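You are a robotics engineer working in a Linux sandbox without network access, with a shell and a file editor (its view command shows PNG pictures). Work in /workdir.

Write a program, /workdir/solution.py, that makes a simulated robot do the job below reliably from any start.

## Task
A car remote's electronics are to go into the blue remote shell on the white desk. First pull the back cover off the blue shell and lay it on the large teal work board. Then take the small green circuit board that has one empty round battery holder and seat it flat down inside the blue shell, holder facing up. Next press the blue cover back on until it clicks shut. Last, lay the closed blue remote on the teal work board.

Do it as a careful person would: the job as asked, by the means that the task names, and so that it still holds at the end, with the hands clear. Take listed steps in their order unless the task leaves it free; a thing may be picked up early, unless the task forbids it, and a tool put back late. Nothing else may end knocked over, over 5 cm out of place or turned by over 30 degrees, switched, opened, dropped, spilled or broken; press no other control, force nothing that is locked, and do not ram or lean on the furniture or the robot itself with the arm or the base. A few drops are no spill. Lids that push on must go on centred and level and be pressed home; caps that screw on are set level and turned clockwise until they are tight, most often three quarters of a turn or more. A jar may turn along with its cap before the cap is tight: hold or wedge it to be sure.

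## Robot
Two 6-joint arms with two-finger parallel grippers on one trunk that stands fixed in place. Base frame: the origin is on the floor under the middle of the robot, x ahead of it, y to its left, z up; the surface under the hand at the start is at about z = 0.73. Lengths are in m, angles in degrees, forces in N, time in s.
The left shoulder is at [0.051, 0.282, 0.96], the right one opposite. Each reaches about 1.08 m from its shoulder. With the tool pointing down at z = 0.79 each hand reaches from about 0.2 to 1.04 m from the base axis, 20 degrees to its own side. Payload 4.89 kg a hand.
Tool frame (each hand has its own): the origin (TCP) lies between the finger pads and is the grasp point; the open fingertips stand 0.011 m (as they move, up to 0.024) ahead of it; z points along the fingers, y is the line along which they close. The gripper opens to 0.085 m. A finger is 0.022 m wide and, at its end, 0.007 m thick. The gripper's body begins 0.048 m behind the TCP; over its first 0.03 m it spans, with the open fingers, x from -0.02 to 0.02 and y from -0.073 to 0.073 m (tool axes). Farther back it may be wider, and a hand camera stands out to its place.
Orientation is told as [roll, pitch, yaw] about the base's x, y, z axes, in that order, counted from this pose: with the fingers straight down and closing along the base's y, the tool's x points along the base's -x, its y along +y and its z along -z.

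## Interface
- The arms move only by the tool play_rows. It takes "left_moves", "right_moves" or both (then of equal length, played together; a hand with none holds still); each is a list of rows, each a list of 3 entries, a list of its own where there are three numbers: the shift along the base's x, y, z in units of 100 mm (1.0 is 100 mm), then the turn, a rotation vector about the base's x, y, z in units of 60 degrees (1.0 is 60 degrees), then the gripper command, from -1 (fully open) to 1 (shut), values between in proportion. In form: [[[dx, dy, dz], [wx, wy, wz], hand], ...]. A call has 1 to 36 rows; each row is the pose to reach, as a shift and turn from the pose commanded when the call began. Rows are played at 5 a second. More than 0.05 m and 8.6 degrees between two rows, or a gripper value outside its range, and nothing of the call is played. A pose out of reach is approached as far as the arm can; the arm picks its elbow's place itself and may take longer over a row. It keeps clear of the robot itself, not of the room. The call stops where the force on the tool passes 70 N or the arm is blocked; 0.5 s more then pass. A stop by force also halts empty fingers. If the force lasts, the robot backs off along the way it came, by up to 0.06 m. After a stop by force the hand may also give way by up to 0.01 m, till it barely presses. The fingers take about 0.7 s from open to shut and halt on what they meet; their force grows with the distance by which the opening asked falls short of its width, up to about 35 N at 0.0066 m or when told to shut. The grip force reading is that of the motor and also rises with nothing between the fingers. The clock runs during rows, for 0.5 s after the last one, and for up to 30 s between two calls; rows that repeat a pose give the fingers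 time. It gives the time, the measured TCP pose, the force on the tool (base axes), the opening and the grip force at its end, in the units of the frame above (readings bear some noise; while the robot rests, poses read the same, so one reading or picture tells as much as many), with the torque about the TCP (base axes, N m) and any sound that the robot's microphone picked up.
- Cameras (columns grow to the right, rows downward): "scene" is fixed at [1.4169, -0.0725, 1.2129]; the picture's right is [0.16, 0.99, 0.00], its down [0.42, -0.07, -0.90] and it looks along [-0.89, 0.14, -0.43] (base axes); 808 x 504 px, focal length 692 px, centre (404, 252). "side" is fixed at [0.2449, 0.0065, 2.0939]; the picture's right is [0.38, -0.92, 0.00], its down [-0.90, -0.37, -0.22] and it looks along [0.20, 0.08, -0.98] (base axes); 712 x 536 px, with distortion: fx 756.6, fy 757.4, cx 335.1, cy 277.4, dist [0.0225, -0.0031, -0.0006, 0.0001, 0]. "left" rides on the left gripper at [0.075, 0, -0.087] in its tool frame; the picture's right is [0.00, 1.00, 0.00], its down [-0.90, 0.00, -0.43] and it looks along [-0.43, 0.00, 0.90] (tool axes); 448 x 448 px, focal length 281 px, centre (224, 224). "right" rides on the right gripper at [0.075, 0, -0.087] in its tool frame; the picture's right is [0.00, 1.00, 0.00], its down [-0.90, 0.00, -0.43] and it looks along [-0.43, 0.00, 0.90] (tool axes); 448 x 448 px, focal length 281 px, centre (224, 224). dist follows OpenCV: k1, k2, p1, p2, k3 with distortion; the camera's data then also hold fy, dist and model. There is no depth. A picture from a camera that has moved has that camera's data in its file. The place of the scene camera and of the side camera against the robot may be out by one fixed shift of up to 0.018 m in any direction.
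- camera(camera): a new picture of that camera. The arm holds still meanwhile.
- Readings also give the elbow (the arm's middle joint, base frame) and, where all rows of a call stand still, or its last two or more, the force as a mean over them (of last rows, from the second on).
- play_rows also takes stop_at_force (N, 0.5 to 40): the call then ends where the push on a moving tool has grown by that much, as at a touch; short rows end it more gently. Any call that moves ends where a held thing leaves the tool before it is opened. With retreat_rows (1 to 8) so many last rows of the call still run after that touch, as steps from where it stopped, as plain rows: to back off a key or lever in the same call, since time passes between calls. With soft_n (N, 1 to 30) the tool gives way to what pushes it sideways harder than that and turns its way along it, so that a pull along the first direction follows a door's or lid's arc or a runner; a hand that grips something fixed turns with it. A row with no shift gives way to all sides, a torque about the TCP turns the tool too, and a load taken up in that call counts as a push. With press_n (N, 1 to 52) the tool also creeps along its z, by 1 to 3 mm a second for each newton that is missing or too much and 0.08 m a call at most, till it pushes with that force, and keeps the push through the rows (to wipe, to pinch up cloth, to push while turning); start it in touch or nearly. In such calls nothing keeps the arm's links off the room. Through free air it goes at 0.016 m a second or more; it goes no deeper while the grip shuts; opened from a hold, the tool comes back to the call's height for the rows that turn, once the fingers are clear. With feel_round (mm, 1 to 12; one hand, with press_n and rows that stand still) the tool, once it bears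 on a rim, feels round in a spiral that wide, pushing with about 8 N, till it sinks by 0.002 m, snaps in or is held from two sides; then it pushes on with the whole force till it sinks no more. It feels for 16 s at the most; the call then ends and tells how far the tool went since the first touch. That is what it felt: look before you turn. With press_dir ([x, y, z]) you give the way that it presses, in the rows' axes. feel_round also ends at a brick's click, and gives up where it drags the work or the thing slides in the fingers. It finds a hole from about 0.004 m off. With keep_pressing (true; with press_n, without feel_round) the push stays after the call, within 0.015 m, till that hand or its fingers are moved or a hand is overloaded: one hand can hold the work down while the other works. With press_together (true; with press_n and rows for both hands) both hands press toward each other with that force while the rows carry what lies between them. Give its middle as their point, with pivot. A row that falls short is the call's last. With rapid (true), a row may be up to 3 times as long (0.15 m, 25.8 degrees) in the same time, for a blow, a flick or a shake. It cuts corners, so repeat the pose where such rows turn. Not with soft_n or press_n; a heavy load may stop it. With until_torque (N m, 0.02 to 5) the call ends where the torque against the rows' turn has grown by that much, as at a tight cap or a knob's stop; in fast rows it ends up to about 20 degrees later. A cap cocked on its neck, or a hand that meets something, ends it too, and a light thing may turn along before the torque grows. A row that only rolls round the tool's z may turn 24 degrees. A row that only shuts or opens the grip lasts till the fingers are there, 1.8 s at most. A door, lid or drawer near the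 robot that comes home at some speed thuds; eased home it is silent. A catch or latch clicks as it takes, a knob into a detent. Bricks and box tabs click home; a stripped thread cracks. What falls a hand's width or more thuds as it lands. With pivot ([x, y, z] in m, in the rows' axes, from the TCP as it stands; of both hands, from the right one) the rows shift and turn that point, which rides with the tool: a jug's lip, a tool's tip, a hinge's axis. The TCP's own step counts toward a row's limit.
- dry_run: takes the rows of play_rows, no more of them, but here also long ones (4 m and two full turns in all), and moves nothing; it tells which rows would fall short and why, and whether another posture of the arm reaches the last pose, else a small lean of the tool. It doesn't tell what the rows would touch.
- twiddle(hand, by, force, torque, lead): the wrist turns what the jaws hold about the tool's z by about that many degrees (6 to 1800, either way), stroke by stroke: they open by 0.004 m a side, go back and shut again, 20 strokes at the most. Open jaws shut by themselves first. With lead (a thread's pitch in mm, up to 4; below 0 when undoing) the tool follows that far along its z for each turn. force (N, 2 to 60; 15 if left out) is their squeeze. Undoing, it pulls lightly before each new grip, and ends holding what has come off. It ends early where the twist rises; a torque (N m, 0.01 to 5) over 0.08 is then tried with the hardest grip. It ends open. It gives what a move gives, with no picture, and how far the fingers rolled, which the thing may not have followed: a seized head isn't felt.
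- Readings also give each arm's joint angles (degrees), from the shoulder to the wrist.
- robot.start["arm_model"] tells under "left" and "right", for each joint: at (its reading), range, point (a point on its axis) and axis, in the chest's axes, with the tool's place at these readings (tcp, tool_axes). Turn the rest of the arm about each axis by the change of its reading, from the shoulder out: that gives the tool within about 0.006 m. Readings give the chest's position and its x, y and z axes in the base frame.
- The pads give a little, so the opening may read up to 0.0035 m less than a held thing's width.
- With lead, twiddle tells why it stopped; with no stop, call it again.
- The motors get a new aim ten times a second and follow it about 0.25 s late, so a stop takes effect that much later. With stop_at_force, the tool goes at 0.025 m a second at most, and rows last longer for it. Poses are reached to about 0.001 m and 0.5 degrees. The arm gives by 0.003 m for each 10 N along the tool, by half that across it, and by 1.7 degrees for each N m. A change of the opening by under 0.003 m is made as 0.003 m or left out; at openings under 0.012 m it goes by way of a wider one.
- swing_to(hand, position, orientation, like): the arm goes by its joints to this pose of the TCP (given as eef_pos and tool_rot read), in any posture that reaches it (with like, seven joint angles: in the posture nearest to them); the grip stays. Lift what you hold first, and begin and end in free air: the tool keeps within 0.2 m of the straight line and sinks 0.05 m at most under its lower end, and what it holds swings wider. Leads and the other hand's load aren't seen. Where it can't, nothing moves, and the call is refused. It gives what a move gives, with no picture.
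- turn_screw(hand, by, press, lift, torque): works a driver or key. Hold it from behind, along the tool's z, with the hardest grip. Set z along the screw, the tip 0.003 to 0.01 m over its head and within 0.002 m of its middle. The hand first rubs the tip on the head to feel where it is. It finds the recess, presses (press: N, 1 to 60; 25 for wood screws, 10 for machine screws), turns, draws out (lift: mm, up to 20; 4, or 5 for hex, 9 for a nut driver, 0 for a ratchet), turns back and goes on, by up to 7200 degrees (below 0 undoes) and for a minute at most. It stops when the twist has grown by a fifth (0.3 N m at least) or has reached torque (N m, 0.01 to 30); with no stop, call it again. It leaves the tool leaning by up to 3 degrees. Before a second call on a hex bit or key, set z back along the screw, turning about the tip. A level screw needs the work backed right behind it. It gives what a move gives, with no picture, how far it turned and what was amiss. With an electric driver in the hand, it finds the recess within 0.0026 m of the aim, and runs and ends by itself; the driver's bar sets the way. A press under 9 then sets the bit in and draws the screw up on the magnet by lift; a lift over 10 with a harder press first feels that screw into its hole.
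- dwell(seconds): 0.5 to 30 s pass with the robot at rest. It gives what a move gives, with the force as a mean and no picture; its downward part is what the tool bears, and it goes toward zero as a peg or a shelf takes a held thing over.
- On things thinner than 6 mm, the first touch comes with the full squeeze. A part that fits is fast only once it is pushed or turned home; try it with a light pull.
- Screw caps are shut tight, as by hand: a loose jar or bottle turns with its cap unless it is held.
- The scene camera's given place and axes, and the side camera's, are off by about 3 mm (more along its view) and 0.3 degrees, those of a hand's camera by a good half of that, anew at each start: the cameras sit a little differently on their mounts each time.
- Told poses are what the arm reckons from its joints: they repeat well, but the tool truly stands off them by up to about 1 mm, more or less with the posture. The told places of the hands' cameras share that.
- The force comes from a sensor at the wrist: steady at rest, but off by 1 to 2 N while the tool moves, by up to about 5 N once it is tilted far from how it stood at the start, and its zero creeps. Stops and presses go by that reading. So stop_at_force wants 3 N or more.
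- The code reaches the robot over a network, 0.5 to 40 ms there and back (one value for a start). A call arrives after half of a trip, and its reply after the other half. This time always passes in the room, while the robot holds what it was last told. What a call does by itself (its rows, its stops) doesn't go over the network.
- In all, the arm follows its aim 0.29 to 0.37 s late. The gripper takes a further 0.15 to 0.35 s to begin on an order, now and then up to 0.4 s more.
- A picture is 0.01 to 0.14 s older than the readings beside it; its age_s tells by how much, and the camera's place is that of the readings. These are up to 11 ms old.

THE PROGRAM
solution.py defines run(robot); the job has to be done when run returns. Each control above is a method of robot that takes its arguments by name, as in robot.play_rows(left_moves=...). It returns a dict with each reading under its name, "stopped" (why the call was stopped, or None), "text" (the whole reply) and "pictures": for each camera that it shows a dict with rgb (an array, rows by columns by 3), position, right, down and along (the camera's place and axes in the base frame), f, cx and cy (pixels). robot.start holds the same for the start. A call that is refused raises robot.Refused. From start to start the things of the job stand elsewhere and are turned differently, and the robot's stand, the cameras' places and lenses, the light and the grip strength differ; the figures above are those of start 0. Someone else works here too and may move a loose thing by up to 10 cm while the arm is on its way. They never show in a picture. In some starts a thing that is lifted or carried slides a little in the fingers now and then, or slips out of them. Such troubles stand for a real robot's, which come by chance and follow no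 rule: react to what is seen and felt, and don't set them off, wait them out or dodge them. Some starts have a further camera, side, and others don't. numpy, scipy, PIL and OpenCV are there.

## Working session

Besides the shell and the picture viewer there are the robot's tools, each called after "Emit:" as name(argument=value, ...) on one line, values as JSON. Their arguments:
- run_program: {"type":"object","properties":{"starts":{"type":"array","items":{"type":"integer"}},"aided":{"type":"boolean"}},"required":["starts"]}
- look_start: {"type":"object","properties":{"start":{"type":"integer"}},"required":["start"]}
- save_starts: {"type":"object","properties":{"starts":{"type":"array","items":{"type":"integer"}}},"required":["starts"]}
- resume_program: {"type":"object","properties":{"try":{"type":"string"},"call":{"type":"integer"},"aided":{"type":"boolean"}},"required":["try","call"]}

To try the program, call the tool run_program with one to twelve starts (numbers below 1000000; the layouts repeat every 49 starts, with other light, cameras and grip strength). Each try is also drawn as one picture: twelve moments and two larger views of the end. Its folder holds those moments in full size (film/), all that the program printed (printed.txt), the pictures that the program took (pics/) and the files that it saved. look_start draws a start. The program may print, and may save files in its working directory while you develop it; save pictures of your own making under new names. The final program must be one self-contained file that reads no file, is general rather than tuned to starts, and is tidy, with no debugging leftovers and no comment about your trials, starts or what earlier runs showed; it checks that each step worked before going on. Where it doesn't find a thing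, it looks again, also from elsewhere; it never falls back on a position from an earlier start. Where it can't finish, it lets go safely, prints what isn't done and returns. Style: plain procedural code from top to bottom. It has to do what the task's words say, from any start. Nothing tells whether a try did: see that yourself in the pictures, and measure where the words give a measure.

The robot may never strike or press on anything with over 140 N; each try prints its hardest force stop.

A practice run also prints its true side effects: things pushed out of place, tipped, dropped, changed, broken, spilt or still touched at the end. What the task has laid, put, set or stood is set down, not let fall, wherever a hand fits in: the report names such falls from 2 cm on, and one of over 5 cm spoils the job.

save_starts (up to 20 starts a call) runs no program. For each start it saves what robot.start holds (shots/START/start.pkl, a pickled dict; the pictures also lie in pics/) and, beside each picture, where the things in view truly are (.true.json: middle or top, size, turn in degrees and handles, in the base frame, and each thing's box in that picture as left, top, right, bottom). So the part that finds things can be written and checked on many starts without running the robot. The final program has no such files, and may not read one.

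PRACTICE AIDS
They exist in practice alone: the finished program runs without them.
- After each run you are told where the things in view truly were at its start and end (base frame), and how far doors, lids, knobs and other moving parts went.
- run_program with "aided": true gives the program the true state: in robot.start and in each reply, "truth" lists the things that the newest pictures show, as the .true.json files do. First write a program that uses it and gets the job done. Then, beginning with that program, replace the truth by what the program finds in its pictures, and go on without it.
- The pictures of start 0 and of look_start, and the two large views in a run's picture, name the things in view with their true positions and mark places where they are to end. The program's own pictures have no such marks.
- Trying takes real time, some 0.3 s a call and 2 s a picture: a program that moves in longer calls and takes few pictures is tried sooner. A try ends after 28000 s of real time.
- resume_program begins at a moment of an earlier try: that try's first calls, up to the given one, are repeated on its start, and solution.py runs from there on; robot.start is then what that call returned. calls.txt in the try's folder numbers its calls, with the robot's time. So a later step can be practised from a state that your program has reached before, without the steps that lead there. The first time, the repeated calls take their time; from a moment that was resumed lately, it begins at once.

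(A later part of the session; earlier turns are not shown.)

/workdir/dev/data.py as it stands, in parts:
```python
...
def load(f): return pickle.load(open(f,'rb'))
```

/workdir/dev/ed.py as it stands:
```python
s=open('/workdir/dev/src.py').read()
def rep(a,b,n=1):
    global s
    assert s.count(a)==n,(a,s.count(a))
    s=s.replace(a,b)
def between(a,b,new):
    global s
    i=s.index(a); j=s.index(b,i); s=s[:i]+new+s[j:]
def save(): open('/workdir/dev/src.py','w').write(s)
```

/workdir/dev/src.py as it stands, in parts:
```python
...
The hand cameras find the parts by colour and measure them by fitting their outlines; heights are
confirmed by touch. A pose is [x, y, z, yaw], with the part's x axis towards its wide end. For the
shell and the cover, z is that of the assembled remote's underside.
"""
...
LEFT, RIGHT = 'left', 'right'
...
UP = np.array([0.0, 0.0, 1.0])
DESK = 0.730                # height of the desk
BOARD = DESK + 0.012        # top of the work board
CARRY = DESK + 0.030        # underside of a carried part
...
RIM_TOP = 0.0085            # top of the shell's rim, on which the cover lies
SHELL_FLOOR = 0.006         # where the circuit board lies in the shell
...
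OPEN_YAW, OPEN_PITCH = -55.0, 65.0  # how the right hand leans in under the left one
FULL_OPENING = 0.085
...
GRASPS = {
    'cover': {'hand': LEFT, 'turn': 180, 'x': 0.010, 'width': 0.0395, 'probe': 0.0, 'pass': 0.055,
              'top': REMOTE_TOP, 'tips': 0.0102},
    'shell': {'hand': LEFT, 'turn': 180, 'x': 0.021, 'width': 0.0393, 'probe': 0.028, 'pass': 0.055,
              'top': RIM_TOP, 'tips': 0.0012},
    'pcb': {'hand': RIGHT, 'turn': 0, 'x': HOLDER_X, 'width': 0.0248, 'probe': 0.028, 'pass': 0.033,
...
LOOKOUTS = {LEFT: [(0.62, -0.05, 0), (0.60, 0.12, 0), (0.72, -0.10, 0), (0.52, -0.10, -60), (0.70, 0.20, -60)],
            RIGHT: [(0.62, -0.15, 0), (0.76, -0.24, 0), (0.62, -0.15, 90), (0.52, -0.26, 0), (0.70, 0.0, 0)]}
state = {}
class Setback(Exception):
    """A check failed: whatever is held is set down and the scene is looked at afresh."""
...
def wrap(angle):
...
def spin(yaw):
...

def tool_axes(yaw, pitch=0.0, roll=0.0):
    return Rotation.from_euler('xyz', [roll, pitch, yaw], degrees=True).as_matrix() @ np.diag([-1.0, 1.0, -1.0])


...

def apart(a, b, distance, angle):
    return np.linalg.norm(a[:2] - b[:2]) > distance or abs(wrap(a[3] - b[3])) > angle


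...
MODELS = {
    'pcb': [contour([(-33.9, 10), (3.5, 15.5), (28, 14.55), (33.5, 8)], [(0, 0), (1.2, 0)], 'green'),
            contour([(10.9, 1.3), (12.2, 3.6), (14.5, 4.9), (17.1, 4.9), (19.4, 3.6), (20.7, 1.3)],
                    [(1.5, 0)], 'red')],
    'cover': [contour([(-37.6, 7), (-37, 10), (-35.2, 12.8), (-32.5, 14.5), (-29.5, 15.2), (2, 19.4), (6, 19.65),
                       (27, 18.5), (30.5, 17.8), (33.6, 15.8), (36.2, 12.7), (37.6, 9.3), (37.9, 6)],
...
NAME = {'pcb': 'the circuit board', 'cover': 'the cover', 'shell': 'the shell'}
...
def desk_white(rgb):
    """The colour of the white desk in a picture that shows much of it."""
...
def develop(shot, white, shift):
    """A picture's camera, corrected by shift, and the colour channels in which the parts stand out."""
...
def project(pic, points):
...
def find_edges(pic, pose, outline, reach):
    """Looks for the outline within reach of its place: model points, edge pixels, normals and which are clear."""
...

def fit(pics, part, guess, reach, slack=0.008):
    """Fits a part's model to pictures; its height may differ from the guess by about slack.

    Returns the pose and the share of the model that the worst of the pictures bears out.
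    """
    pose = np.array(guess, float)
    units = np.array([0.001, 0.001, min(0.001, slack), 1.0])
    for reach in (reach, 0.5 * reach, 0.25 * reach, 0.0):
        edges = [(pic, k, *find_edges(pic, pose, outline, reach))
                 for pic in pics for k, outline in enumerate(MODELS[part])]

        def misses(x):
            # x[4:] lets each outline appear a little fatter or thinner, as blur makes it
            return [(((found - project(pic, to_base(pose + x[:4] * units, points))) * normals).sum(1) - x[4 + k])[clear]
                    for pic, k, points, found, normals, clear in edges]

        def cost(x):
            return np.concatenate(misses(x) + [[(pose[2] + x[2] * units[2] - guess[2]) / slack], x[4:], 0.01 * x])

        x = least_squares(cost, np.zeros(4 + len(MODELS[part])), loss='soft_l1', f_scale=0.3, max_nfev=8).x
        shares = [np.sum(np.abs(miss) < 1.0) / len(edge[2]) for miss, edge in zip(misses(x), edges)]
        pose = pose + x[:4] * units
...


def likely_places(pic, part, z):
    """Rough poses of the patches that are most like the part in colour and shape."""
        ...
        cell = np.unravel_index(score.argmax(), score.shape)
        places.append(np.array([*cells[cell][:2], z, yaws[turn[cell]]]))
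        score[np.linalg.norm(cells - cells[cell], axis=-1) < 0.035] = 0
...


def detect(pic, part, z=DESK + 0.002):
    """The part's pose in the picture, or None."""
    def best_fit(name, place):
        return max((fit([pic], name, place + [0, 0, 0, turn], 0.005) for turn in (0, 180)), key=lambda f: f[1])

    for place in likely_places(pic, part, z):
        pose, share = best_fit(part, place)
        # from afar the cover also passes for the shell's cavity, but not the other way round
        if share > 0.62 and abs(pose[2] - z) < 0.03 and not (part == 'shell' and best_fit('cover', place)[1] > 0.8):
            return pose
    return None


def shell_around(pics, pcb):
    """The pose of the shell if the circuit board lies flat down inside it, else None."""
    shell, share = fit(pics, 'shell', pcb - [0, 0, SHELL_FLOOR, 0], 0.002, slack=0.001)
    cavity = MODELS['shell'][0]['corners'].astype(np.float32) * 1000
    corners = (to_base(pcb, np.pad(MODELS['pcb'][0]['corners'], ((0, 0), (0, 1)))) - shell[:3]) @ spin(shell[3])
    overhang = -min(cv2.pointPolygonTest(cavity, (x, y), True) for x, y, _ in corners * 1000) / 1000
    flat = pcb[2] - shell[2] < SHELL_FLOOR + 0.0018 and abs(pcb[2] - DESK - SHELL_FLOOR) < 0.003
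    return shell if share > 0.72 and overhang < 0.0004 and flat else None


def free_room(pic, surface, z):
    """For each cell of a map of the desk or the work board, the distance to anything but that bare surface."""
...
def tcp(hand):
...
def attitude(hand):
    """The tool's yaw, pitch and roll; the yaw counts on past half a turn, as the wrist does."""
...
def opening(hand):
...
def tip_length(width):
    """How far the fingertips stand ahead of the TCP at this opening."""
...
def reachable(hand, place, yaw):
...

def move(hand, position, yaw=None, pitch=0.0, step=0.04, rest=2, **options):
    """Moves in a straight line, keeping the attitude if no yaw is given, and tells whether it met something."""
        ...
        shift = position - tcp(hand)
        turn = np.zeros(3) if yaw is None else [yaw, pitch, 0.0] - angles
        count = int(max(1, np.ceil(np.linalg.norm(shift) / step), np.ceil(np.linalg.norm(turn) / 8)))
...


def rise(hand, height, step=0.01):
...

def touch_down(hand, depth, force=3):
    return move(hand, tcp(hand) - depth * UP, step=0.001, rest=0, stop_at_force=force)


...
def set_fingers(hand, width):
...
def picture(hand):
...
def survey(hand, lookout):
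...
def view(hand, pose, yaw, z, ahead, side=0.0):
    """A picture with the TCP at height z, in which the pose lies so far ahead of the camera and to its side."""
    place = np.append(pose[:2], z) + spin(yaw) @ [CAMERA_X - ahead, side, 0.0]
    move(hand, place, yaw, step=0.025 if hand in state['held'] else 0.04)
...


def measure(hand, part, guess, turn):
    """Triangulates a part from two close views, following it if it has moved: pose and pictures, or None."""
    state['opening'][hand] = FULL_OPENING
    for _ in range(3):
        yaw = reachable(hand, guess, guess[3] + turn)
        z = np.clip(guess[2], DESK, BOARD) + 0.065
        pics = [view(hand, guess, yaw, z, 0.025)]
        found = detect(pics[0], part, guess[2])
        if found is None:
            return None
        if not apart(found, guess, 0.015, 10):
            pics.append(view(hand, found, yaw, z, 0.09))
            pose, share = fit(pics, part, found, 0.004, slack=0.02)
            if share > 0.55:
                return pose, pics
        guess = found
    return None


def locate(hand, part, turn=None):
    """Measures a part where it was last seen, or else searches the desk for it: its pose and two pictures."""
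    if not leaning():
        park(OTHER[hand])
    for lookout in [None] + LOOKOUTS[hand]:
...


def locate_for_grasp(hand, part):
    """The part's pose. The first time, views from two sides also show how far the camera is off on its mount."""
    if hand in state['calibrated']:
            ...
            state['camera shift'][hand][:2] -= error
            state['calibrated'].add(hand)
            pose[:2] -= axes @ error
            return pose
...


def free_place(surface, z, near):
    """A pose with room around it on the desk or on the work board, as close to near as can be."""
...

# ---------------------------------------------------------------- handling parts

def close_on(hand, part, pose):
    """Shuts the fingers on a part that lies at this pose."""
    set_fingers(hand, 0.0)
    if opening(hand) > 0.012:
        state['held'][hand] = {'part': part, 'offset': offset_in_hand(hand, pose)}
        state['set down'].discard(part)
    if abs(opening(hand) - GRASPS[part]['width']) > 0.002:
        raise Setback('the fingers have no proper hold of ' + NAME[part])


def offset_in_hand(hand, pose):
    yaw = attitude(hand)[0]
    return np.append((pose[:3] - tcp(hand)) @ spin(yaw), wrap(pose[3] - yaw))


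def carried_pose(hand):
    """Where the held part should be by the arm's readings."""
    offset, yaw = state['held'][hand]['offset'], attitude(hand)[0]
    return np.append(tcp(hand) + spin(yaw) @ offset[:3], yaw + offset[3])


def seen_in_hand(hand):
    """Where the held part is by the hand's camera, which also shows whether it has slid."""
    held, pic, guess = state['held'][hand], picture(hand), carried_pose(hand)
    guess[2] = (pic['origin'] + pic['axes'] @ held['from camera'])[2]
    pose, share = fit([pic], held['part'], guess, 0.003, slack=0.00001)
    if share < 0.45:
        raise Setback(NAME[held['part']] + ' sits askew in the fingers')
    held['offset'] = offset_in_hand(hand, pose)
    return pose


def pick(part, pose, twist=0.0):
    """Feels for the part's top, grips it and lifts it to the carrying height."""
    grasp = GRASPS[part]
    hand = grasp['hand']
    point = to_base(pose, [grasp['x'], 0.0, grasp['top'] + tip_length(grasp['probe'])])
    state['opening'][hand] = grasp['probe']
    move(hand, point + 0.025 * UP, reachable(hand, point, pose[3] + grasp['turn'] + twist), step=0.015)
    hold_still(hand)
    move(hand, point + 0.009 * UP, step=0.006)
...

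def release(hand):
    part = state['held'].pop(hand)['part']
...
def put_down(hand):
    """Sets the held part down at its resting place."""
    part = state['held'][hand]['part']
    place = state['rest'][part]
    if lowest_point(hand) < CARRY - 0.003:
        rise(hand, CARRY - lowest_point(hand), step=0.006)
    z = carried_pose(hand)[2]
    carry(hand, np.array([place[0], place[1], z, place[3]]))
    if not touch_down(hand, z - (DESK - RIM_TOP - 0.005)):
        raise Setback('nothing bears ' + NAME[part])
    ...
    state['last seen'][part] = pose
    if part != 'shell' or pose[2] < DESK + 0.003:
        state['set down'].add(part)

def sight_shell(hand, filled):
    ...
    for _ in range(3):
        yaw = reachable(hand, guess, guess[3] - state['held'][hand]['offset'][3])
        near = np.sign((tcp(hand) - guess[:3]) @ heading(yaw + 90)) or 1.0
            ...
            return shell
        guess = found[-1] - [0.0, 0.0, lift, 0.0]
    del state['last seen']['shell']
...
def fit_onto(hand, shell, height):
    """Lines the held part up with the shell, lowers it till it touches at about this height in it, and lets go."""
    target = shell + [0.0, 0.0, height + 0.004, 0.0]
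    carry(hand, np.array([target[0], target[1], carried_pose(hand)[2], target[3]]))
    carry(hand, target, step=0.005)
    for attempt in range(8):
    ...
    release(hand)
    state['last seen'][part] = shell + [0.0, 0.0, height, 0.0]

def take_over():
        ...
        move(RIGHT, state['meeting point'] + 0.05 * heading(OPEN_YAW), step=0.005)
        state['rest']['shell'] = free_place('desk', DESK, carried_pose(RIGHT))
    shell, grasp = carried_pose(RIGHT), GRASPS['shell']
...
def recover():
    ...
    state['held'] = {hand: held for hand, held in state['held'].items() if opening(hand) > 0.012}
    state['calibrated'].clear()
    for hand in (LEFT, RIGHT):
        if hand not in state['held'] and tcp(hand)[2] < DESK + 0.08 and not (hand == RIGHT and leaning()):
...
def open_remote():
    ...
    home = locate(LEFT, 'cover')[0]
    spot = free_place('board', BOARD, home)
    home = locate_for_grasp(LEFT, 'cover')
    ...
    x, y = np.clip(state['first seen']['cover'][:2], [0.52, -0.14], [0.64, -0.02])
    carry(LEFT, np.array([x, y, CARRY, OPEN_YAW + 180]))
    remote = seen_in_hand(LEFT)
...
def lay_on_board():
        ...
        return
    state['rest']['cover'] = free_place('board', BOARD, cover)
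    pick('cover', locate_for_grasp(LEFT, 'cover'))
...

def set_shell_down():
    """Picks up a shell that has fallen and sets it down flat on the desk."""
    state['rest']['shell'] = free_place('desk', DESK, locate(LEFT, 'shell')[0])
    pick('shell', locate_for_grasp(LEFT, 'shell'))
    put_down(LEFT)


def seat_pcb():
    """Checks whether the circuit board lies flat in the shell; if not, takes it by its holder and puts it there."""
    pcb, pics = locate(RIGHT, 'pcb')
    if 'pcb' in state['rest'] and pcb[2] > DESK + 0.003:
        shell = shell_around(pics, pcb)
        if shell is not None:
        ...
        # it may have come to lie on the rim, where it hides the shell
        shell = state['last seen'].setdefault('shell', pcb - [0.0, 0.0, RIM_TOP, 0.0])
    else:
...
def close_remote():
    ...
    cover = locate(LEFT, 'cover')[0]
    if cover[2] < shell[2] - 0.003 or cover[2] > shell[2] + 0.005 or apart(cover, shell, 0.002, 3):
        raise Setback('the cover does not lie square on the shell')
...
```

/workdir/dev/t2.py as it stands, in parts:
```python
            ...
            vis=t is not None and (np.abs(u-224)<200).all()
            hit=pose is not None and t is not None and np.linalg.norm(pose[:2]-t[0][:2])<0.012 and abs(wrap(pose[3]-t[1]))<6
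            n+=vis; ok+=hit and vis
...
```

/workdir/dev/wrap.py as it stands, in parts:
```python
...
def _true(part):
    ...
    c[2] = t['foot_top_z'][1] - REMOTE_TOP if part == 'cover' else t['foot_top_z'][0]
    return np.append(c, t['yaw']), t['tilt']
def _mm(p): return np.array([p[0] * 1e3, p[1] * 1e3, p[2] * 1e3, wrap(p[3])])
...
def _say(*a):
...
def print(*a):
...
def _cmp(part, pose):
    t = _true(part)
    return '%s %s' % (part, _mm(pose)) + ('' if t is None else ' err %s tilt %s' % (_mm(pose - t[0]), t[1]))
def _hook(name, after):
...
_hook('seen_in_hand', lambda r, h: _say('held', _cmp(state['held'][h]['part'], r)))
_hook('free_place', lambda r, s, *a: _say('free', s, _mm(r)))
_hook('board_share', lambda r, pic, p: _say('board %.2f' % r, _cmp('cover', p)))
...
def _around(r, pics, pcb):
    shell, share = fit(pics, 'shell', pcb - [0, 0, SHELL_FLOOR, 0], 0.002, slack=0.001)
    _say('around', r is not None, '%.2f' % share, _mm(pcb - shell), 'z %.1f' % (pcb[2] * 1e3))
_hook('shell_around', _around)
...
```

View /workdir/dev/v.png

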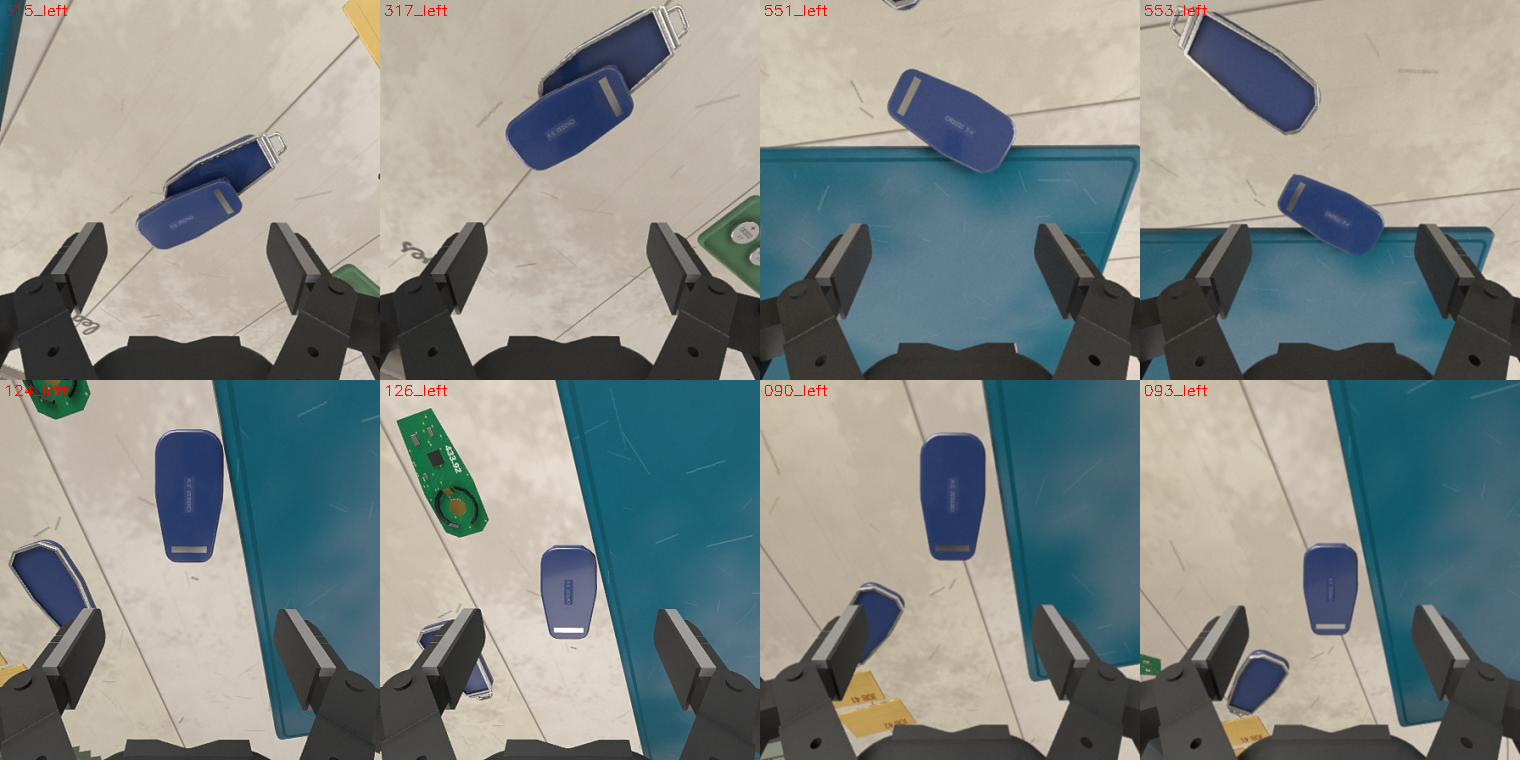

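```bash
cd /workdir/dev; cp src.py src_v1.py; python3 - <<'E'
from ed import *
rep("""A pose is [x, y, z, yaw], with the part's x axis towards its wide end. For the
shell and the cover, z is that of the assembled remote's underside.""","""A pose is [x, y, z, yaw, pitch, roll], with the part's x axis towards its wide
end. For the shell and the cover, its origin is the middle of the assembled remote's underside.""")
between("def tool_axes(","def apart(",'''def rotation(yaw, pitch=0.0, roll=0.0):
    cos, sin = np.cos(np.radians([pitch, roll])), np.sin(np.radians([pitch, roll]))
    return spin(yaw) @ [[cos[0], sin[0] * sin[1], sin[0] * cos[1]],
                        [0.0, cos[1], -sin[1]],
                        [-sin[0], cos[0] * sin[1], cos[0] * cos[1]]]


def tool_axes(yaw, pitch=0.0, roll=0.0):
    return rotation(yaw, pitch, roll) * [-1.0, 1.0, -1.0]


def level(point, yaw):
    return np.array([*point[:3], yaw, 0.0, 0.0])


def raised(pose, height):
    return pose + [0.0, 0.0, height, 0.0, 0.0, 0.0]


def tilt(pose):
    return np.linalg.norm(pose[4:])


def to_base(pose, points):
    return np.asarray(points) @ rotation(*pose[3:]).T + pose[:3]


''')
between("def fit(","def likely_places(",'''def fit(pics, part, guess, reach, slack=0.008, may_tilt=False):
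    """Fits a part's model to pictures; its height may differ from the guess by about slack.

    Returns the pose and the share of the model that the worst of the pictures bears out.
    """
    pose = np.array(guess, float) if may_tilt else level(guess, guess[3])
    units = np.array([0.001, 0.001, min(0.001, slack), 1.0, may_tilt, may_tilt])
    for reach in reach * np.array([1.0] * may_tilt + [1.0, 0.5, 0.25, 0.0]):
        edges = [(pic, k, *find_edges(pic, pose, outline, reach))
                 for pic in pics for k, outline in enumerate(MODELS[part])]

        def misses(x):
            # x[6:] lets each outline appear a little fatter or thinner, as blur makes it
            moved = pose + x[:6] * units
            axes = rotation(*moved[3:]).T
            return [(((found - project(pic, points @ axes + moved[:3])) * normals).sum(1) - x[6 + k])[clear]
                    for pic, k, points, found, normals, clear in edges]

        def cost(x):
            moved = pose + x[:6] * units
            return np.concatenate(misses(x) + [[(moved[2] - guess[2]) / slack], moved[4:] / 10, x[6:], 0.01 * x])

        x = least_squares(cost, np.zeros(6 + len(MODELS[part])), loss='soft_l1', f_scale=0.3, max_nfev=8).x
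        shares = [np.sum(np.abs(miss) < 1.0) / len(edge[2]) for miss, edge in zip(misses(x), edges)]
        pose = pose + x[:6] * units
    return pose, np.average(np.reshape(shares, (len(pics), -1)), 1, [3, 1][:len(MODELS[part])]).min()


''')
rep("places.append(np.array([*cells[cell][:2], z, yaws[turn[cell]]]))","places.append(level([*cells[cell][:2], z], yaws[turn[cell]]))")
between("def detect(","def shell_around(",'''def detect(pic, part, z=DESK + 0.002):
    """The part's pose in the picture, or None."""
    def best_fit(name, place):
        fits = [fit([pic], name, level(place, place[3] + turn), 0.005) for turn in (0, 180)]
        if max(share for _, share in fits) < 0.85:
            fits += [fit([pic], name, level([*pose[:2], z], pose[3]), 0.005, may_tilt=True) for pose, _ in fits]
        return max(fits, key=lambda result: result[1])

    for place in likely_places(pic, part, z):
        pose, share = best_fit(part, place)
        # from afar the cover also passes for the shell's cavity, but not the other way round
        if share > 0.65 and abs(pose[2] - z) < 0.035 and not (part == 'shell' and best_fit('cover', place)[1] > 0.85):
            return pose
    return None


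''')
rep("fit(pics, 'shell', pcb - [0, 0, SHELL_FLOOR, 0], 0.002, slack=0.001)","fit(pics, 'shell', raised(pcb, -SHELL_FLOOR), 0.002, slack=0.001)")
rep("    flat = pcb[2] - shell[2] < SHELL_FLOOR + 0.0018 and abs(pcb[2] - DESK - SHELL_FLOOR) < 0.003",
    "    flat = not tilt(pcb) and pcb[2] - shell[2] < SHELL_FLOOR + 0.0018 and abs(pcb[2] - DESK - SHELL_FLOOR) < 0.003")
rep("def move(hand, position, yaw=None, pitch=0.0, step","def move(hand, position, yaw=None, pitch=0.0, roll=0.0, step")
rep("[yaw, pitch, 0.0] - angles","[yaw, pitch, roll] - angles")
rep("def touch_down(hand, depth, force=3):\n    return move(hand, tcp(hand) - depth * UP, step=0.001, rest=0, stop_at_force=force)",
'''def feel(hand, position, step=0.001):
    """Creeps towards the position and tells whether the hand touched something on the way."""
    return move(hand, position, step=step, rest=0, stop_at_force=3)


def touch_down(hand, depth):
    return feel(hand, tcp(hand) - depth * UP)''')
between("def measure(","def locate(",'''def measure(hand, part, guess, turn):
    """Triangulates a part from three close views, following it if it has moved: pose and pictures, or None."""
    state['opening'][hand] = FULL_OPENING
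    for _ in range(3):
        yaw = reachable(hand, guess, guess[3] + turn)
        z = np.clip(guess[2], DESK, BOARD) + 0.07
        pics = [view(hand, guess, yaw, z, 0.025)]
        found = detect(pics[0], part, np.clip(guess[2], DESK - RIM_TOP, BOARD))
        if found is None:
            return None
        if not apart(found, guess, 0.015, 10):
            pics += [view(hand, found, yaw, z, ahead, side) for ahead, side in ((0.03, 0.05), (0.09, 0.0))]
            pose, share = max((fit(pics, part, start, 0.006, 0.02, may_tilt=True)
                               for start in (found, level(found, found[3]))), key=lambda result: result[1])
            if tilt(pose) < 3:
                pose, share = fit(pics, part, pose, 0.002, slack=0.02)
            if share > 0.55:
                return pose, pics
        guess = found
    return None


''')
rep("            state['calibrated'].add(hand)\n            pose[:2]","            pose[:2]")
rep('"""The part\'s pose. The first time, views from two sides also show how far the camera is off on its mount."""',
    '"""The part\'s pose. Until a grasp has worked, views from two sides also show how far the camera is off."""')
between("def free_place(","# ---------------------------------------------------------------- handling parts",'''def free_place(hand, surface, near):
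    """A pose with room around it on the desk or on the work board, as close to near as can be."""
    z, wanted = (BOARD, 0.08) if surface == 'board' else (DESK, 0.06)
    for lookout in LOOKOUTS[hand][1::-1] if surface == 'board' else LOOKOUTS[hand][:2]:
        room, cells = free_room(survey(hand, lookout), surface, z)
        room[(np.abs(cells[..., 0] - 0.60) > 0.17) | (np.abs(cells[..., 1] - 0.03) > 0.3)] = 0
        merit = 10 * np.minimum(room, wanted) - np.linalg.norm(cells[..., :2] - near[:2], axis=-1)
        cell = np.unravel_index(merit.argmax(), room.shape)
        if room[cell] > 0.045:
            return level(cells[cell], 180.0)
    raise Setback('there is no free place on the ' + surface)


''')
between("def close_on(","def seen_in_hand(",'''def offset_in_hand(hand, pose):
    """The position of a pose in the tool's frame, and its yaw against the tool's."""
    return (pose[:3] - tcp(hand)) @ tool_axes(*attitude(hand)), wrap(pose[3] - attitude(hand)[0])


def carried_pose(hand):
    """Where the held part should be by the arm's readings."""
    offset, turn = state['held'][hand]['offset']
    return level(tcp(hand) + tool_axes(*attitude(hand)) @ offset, attitude(hand)[0] + turn)


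def lowest_point(hand):
    bare_cover = state['held'][hand]['part'] == 'cover' and state['open']
    return carried_pose(hand)[2] + (RIM_TOP if bare_cover else 0.0)


''')
between("def pick(","def release(",'''def close_on(hand, part, pose):
    """Shuts the fingers on a part that lies at this pose, and opens them again if the width is not the part's."""
    before = state['opening'][hand]
    set_fingers(hand, 0.0)
    if abs(opening(hand) - GRASPS[part]['width']) > 0.0025:
        set_fingers(hand, before)
        state['calibrated'].discard(hand)
        raise Setback('the fingers have no proper hold of ' + NAME[part])
    state['held'][hand] = {'part': part, 'offset': offset_in_hand(hand, pose)}
    state['set down'].discard(part)


def slide_clear(part, pose):
    """Slides a part away from what is in the fingers' way, by a light press on its middle."""
    grasp = GRASPS[part]
    hand = grasp['hand']
    rise(hand, 0.05)
    on_board = abs(pose[2] - BOARD) < 0.003 or (part == 'cover' and abs(pose[2] + RIM_TOP - BOARD) < 0.0015)
    way = (free_place(hand, 'board' if on_board and not tilt(pose) else 'desk', pose) - pose)[:3] * [1, 1, 0]
    way *= 0.04 / np.linalg.norm(way)
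    top = to_base(pose, [0.0, 0.0, grasp['top']]) + tip_length(0.0) * UP
    state['opening'][hand] = 0.0
    move(hand, top + 0.03 * UP, reachable(hand, top, pose[3] + grasp['turn']))
    if feel(hand, top + 0.008 * UP, step=0.003) or touch_down(hand, 0.016):
        move(hand, tcp(hand) + way, step=0.003, press_n=5)
        state['last seen'][part] = pose + [*way, 0.0, 0.0, 0.0]
    rise(hand, 0.04)
    raise Setback('the fingers had no room beside ' + NAME[part])


def pick(part, pose, twist=0.0):
    """Feels for the part's top and for room beside it, grips it and lifts it to the carrying height."""
    grasp = GRASPS[part]
    hand, turn, normal = grasp['hand'], grasp['turn'] + twist, rotation(*pose[3:])[:, 2]
    point = to_base(pose, [grasp['x'], 0.0, grasp['top'] + tip_length(grasp['probe'])])
    yaw = reachable(hand, point, pose[3] + turn)
    roll, pitch, _ = [pose[5], pose[4], 0.0] @ spin(turn)
    state['opening'][hand] = grasp['probe']
    move(hand, point + 0.028 * normal, yaw, pitch, roll, step=0.015, rest=5)
    if not (feel(hand, point + 0.009 * normal, step=0.003) or feel(hand, point - 0.009 * normal)):
        raise Setback(NAME[part] + ' is no longer under the fingers')
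    error = (tcp(hand) - point) @ normal
    if error > (0.004 if hand in state['calibrated'] else 0.008):
        slide_clear(part, pose)
    if hand not in state['calibrated']:
        # the touch tells the true height, and with it the camera's error in height
        state['camera shift'][hand][2] += error
        pose = raised(pose, error)

    if grasp['tips'] < grasp['top']:
        tips = point + (error - tip_length(grasp['probe']) - grasp['top'] + grasp['tips']) * normal
        move(hand, tcp(hand) + 0.015 * normal, rest=0)
        set_fingers(hand, grasp['pass'])
        lowest = tips + tip_length(grasp['pass']) * normal
        short = 0.0
        if feel(hand, lowest + 0.005 * normal, step=0.003) or feel(hand, lowest):
            short = max(0.0, (tcp(hand) - lowest) @ normal) + 0.0007
        if short > 0.0035:
            slide_clear(part, pose)
        move(hand, tips + (tip_length(grasp['width']) + short) * normal)

    close_on(hand, part, pose)
    state['calibrated'].add(hand)
    state['last seen'].pop(part, None)
    pic = picture(hand)
    state['held'][hand]['from camera'] = (pose[:3] - pic['origin']) @ pic['axes']
    move(hand, tcp(hand) + max(0.008, CARRY - lowest_point(hand)) * UP, yaw, step=0.006, rest=0)


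def carry(hand, pose, step=0.02):
    """Brings the held part to this pose."""
    offset, turn = state['held'][hand]['offset']
    yaw = reachable(hand, pose, pose[3] - turn)
    move(hand, pose[:3] - tool_axes(yaw) @ offset, yaw, step=step)


def carry_over(hand, pose):
    """Brings the held part over this pose, at its present height."""
    carry(hand, level([*pose[:2], carried_pose(hand)[2]], pose[3]))


''')
rep("""    z = carried_pose(hand)[2]
    carry(hand, np.array([place[0], place[1], z, place[3]]))
    if not touch_down(hand, z - (DESK - RIM_TOP - 0.005)):""","""    carry_over(hand, state['rest'][part])
    if not touch_down(hand, carried_pose(hand)[2] - (DESK - RIM_TOP - 0.005)):""")
rep("    place = state['rest'][part]\n","")
rep("""    if part != 'shell' or pose[2] < DESK + 0.003:
        state['set down'].add(part)""","""    if part != 'shell' or pose[2] < DESK + 0.002:
        state['set down'].add(part)""")
rep("guess[3] - state['held'][hand]['offset'][3])","guess[3] - state['held'][hand]['offset'][1])")
rep("guess = found[-1] - [0.0, 0.0, lift, 0.0]","guess = raised(found[-1], -lift)")
rep("""    target = shell + [0.0, 0.0, height + 0.004, 0.0]
    carry(hand, np.array([target[0], target[1], carried_pose(hand)[2], target[3]]))
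""","""    target = raised(shell, height + 0.004)
    carry_over(hand, target)
""")
rep("shell + [0.0, 0.0, height, 0.0]","raised(shell, height)")
rep("free_place('desk', DESK, carried_pose(RIGHT))","free_place(LEFT, 'desk', carried_pose(RIGHT))")
rep("free_place('board', BOARD, home)","free_place(LEFT, 'board', home)")
rep("free_place('board', BOARD, cover)","free_place(LEFT, 'board', cover)")
rep("    state['calibrated'].clear()\n","")
rep("carry(LEFT, np.array([x, y, CARRY, OPEN_YAW + 180]))","carry(LEFT, level([x, y, CARRY], OPEN_YAW + 180))")
between("def set_shell_down(","def seat_pcb(",'''def set_shell_down():
    """Checks that a shell that has fallen lies flat on the desk; if not, picks it up and sets it down so."""
    shell = locate(LEFT, 'shell')[0]
    if not tilt(shell) and abs(shell[2] - DESK) < 0.002:
        state['set down'].add('shell')
        return
    state['rest']['shell'] = free_place(LEFT, 'desk', shell)
    pick('shell', locate_for_grasp(LEFT, 'shell'))
    put_down(LEFT)


''')
rep("setdefault('shell', pcb - [0.0, 0.0, RIM_TOP, 0.0])","setdefault('shell', raised(pcb, -RIM_TOP))")
rep("    if cover[2] < shell[2] - 0.003 or cover[2] > shell[2] + 0.005 or apart(cover, shell, 0.002, 3):","    if tilt(cover) or not -0.003 < cover[2] - shell[2] < 0.005 or apart(cover, shell, 0.002, 3):")
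save()
s=open('wrap.py').read()
s=s.replace("return np.append(c, t['yaw']), t['tilt']","return level(c, t['yaw']), t['tilt']")
s=s.replace("'%s %s' % (part, _mm(pose)) +","'%s %s' % (part, _mm(pose)) + (' T%s' % pose[4:] if tilt(pose) else '') +")
s=s.replace("pcb - [0, 0, SHELL_FLOOR, 0]","raised(pcb, -SHELL_FLOOR)").replace("lambda r, s, *a: _say('free'","lambda r, h, s, *a: _say('free'")
s=s.replace("'z %.1f' % (pcb[2] * 1e3))","'z %.1f' % (pcb[2] * 1e3), pcb[4:], _true('pcb') and _true('pcb')[1])")
open('wrap.py','w').write(s)
E
cat > t6.py <<'E'
import sys,json,glob,time; sys.path.insert(0,'/workdir/dev')
from src import *
np.set_printoptions(precision=1,suppress=True,linewidth=200)
def shot(f):
    j=json.load(open(f[:-4]+'.json')); j={k:(np.array(v) if isinstance(v,list) else v) for k,v in j.items()}; j['rgb']=cv2.imread(f)[...,::-1]; return j
def P(run,n,hand='left',shift=np.zeros(3)):
    fs=sorted(glob.glob(f'/workdir/runs/{run}/pics/*_{hand}.png')); w=desk_white(shot(fs[1])['rgb'].astype(np.float32))
    return develop(shot(f'/workdir/runs/{run}/pics/{n:03d}_{hand}.png'),w,shift)
mm=lambda p: None if p is None else p*[1e3,1e3,1e3,1,1,1]
if __name__=='__main__':
  for run,ns in [('023_start17',(315,317)),('023_start4',(551,553))]:
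    pics=[P(run,n) for n in ns]
    for p in pics:
        t=time.time(); d=detect(p,'cover',0.73); print(run,mm(d),time.time()-t)
        if d is not None: 
            for st in (d,level(d,d[3])): r=fit(pics,'cover',st,0.006,0.02,True); print('    ',mm(r[0]),r[1])
E
export OMP_NUM_THREADS=1; python3 t6.py; sed -i 's/np.linalg.norm(pose\[:2\]-t\[0\]\[:2\])<0.012/np.linalg.norm(pose[:2]-t[0][:2])<0.014/' t2.py; (python3 t2.py survey,survey2 cover;  python3 t2.py survey shell | grep -v miss) > /tmp/a.txt & (python3 t2.py survey,survey2 pcb; python3 t2.py survey2 shell) > /tmp/b.txt; wait; cut -c1-170 /tmp/a.txt /tmp/b.txt
```

```text
023_start17 None 0.32709217071533203
023_start17 None 0.33577680587768555
023_start4 [501.4 -33.3 728.8 144.1  -7.2 -11.3] 0.14908814430236816
     [501.4 -33.3 728.8 144.2  -7.3 -11.1] 0.9913793103448276
     [501.4 -33.3 728.8 144.2  -7.3 -11.1] 0.9913793103448276
023_start4 [501.5 -33.3 729.3 144.1  -7.1 -12.7] 0.14615750312805176
     [501.4 -33.3 728.8 144.2  -7.3 -11.1] 0.9913793103448276
     [501.4 -33.3 728.8 144.2  -7.3 -11.1] 0.9913793103448276
  FALSE s/017_start33/003_survey.pkl [  0.53  -0.09   0.74 179.57   0.     0.  ] None
cover survey 47 / 47
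cover survey2 22 / 22
  FALSE ns/016_start0/001_survey.pkl [  0.78  -0.42   0.73 305.06   3.2   30.29] (array([ 0.58, -0.09,  0.73]), -180.0, 0, [0.73, 0.739])
  FALSE ns/016_start0/002_survey.pkl [  0.69  -0.28   0.73 449.88  16.07  24.28] (array([ 0.58, -0.09,  0.73]), -180.0, 0, [0.73, 0.739])
  FALSE ns/017_start1/001_survey.pkl [  0.65  -0.09   0.73 193.84 -50.3   -2.89] (array([ 0.63, -0.09,  0.73]), -180.0, 0, [0.73, 0.739])
  FALSE ns/017_start1/002_survey.pkl [  0.62  -0.09   0.73 192.81 -26.59 -23.49] (array([ 0.63, -0.09,  0.73]), -180.0, 0, [0.73, 0.739])
  FALSE ns/016_start3/001_survey.pkl [  0.62  -0.04   0.73 192.85 -23.04 -18.85] (array([ 0.63, -0.04,  0.73]), -180.0, 0, [0.73, 0.739])
  FALSE ns/017_start5/004_survey.pkl [  0.6   -0.09   0.73 175.69 -53.88  26.78] (array([ 0.58, -0.09,  0.73]), -180.0, 0, [0.73, 0.739])
  FALSE s/017_start17/002_survey.pkl [  0.63  -0.09   0.73 171.31  32.71 -17.5 ] (array([ 0.63, -0.09,  0.73]), -180.0, 0, [0.73, 0.739])
  FALSE s/017_start37/004_survey.pkl [  0.65  -0.14   0.73 159.33 -52.71  19.86] (array([ 0.63, -0.14,  0.73]), -180.0, 0, [0.73, 0.739])
  FALSE s/017_start40/001_survey.pkl [  0.6   -0.14   0.73 187.83 -57.27   7.06] (array([ 0.58, -0.14,  0.73]), -180.0, 0, [0.73, 0.739])
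  FALSE s/017_start45/004_survey.pkl [  0.6   -0.09   0.73 173.08 -54.79   6.91] (array([ 0.58, -0.09,  0.73]), -180.0, 0, [0.73, 0.739])
shell survey 11 / 48
  miss ns/016_start0/003_survey.pkl [ 94. 280.]
  miss s/017_start17/004_survey.pkl [ 63. 373.]
  miss s/017_start37/003_survey.pkl [ 42. 374.]
  miss s/017_start45/003_survey.pkl [ 32. 333.]
pcb survey 39 / 43
pcb survey2 24 / 24
shell survey2 24 / 24
```

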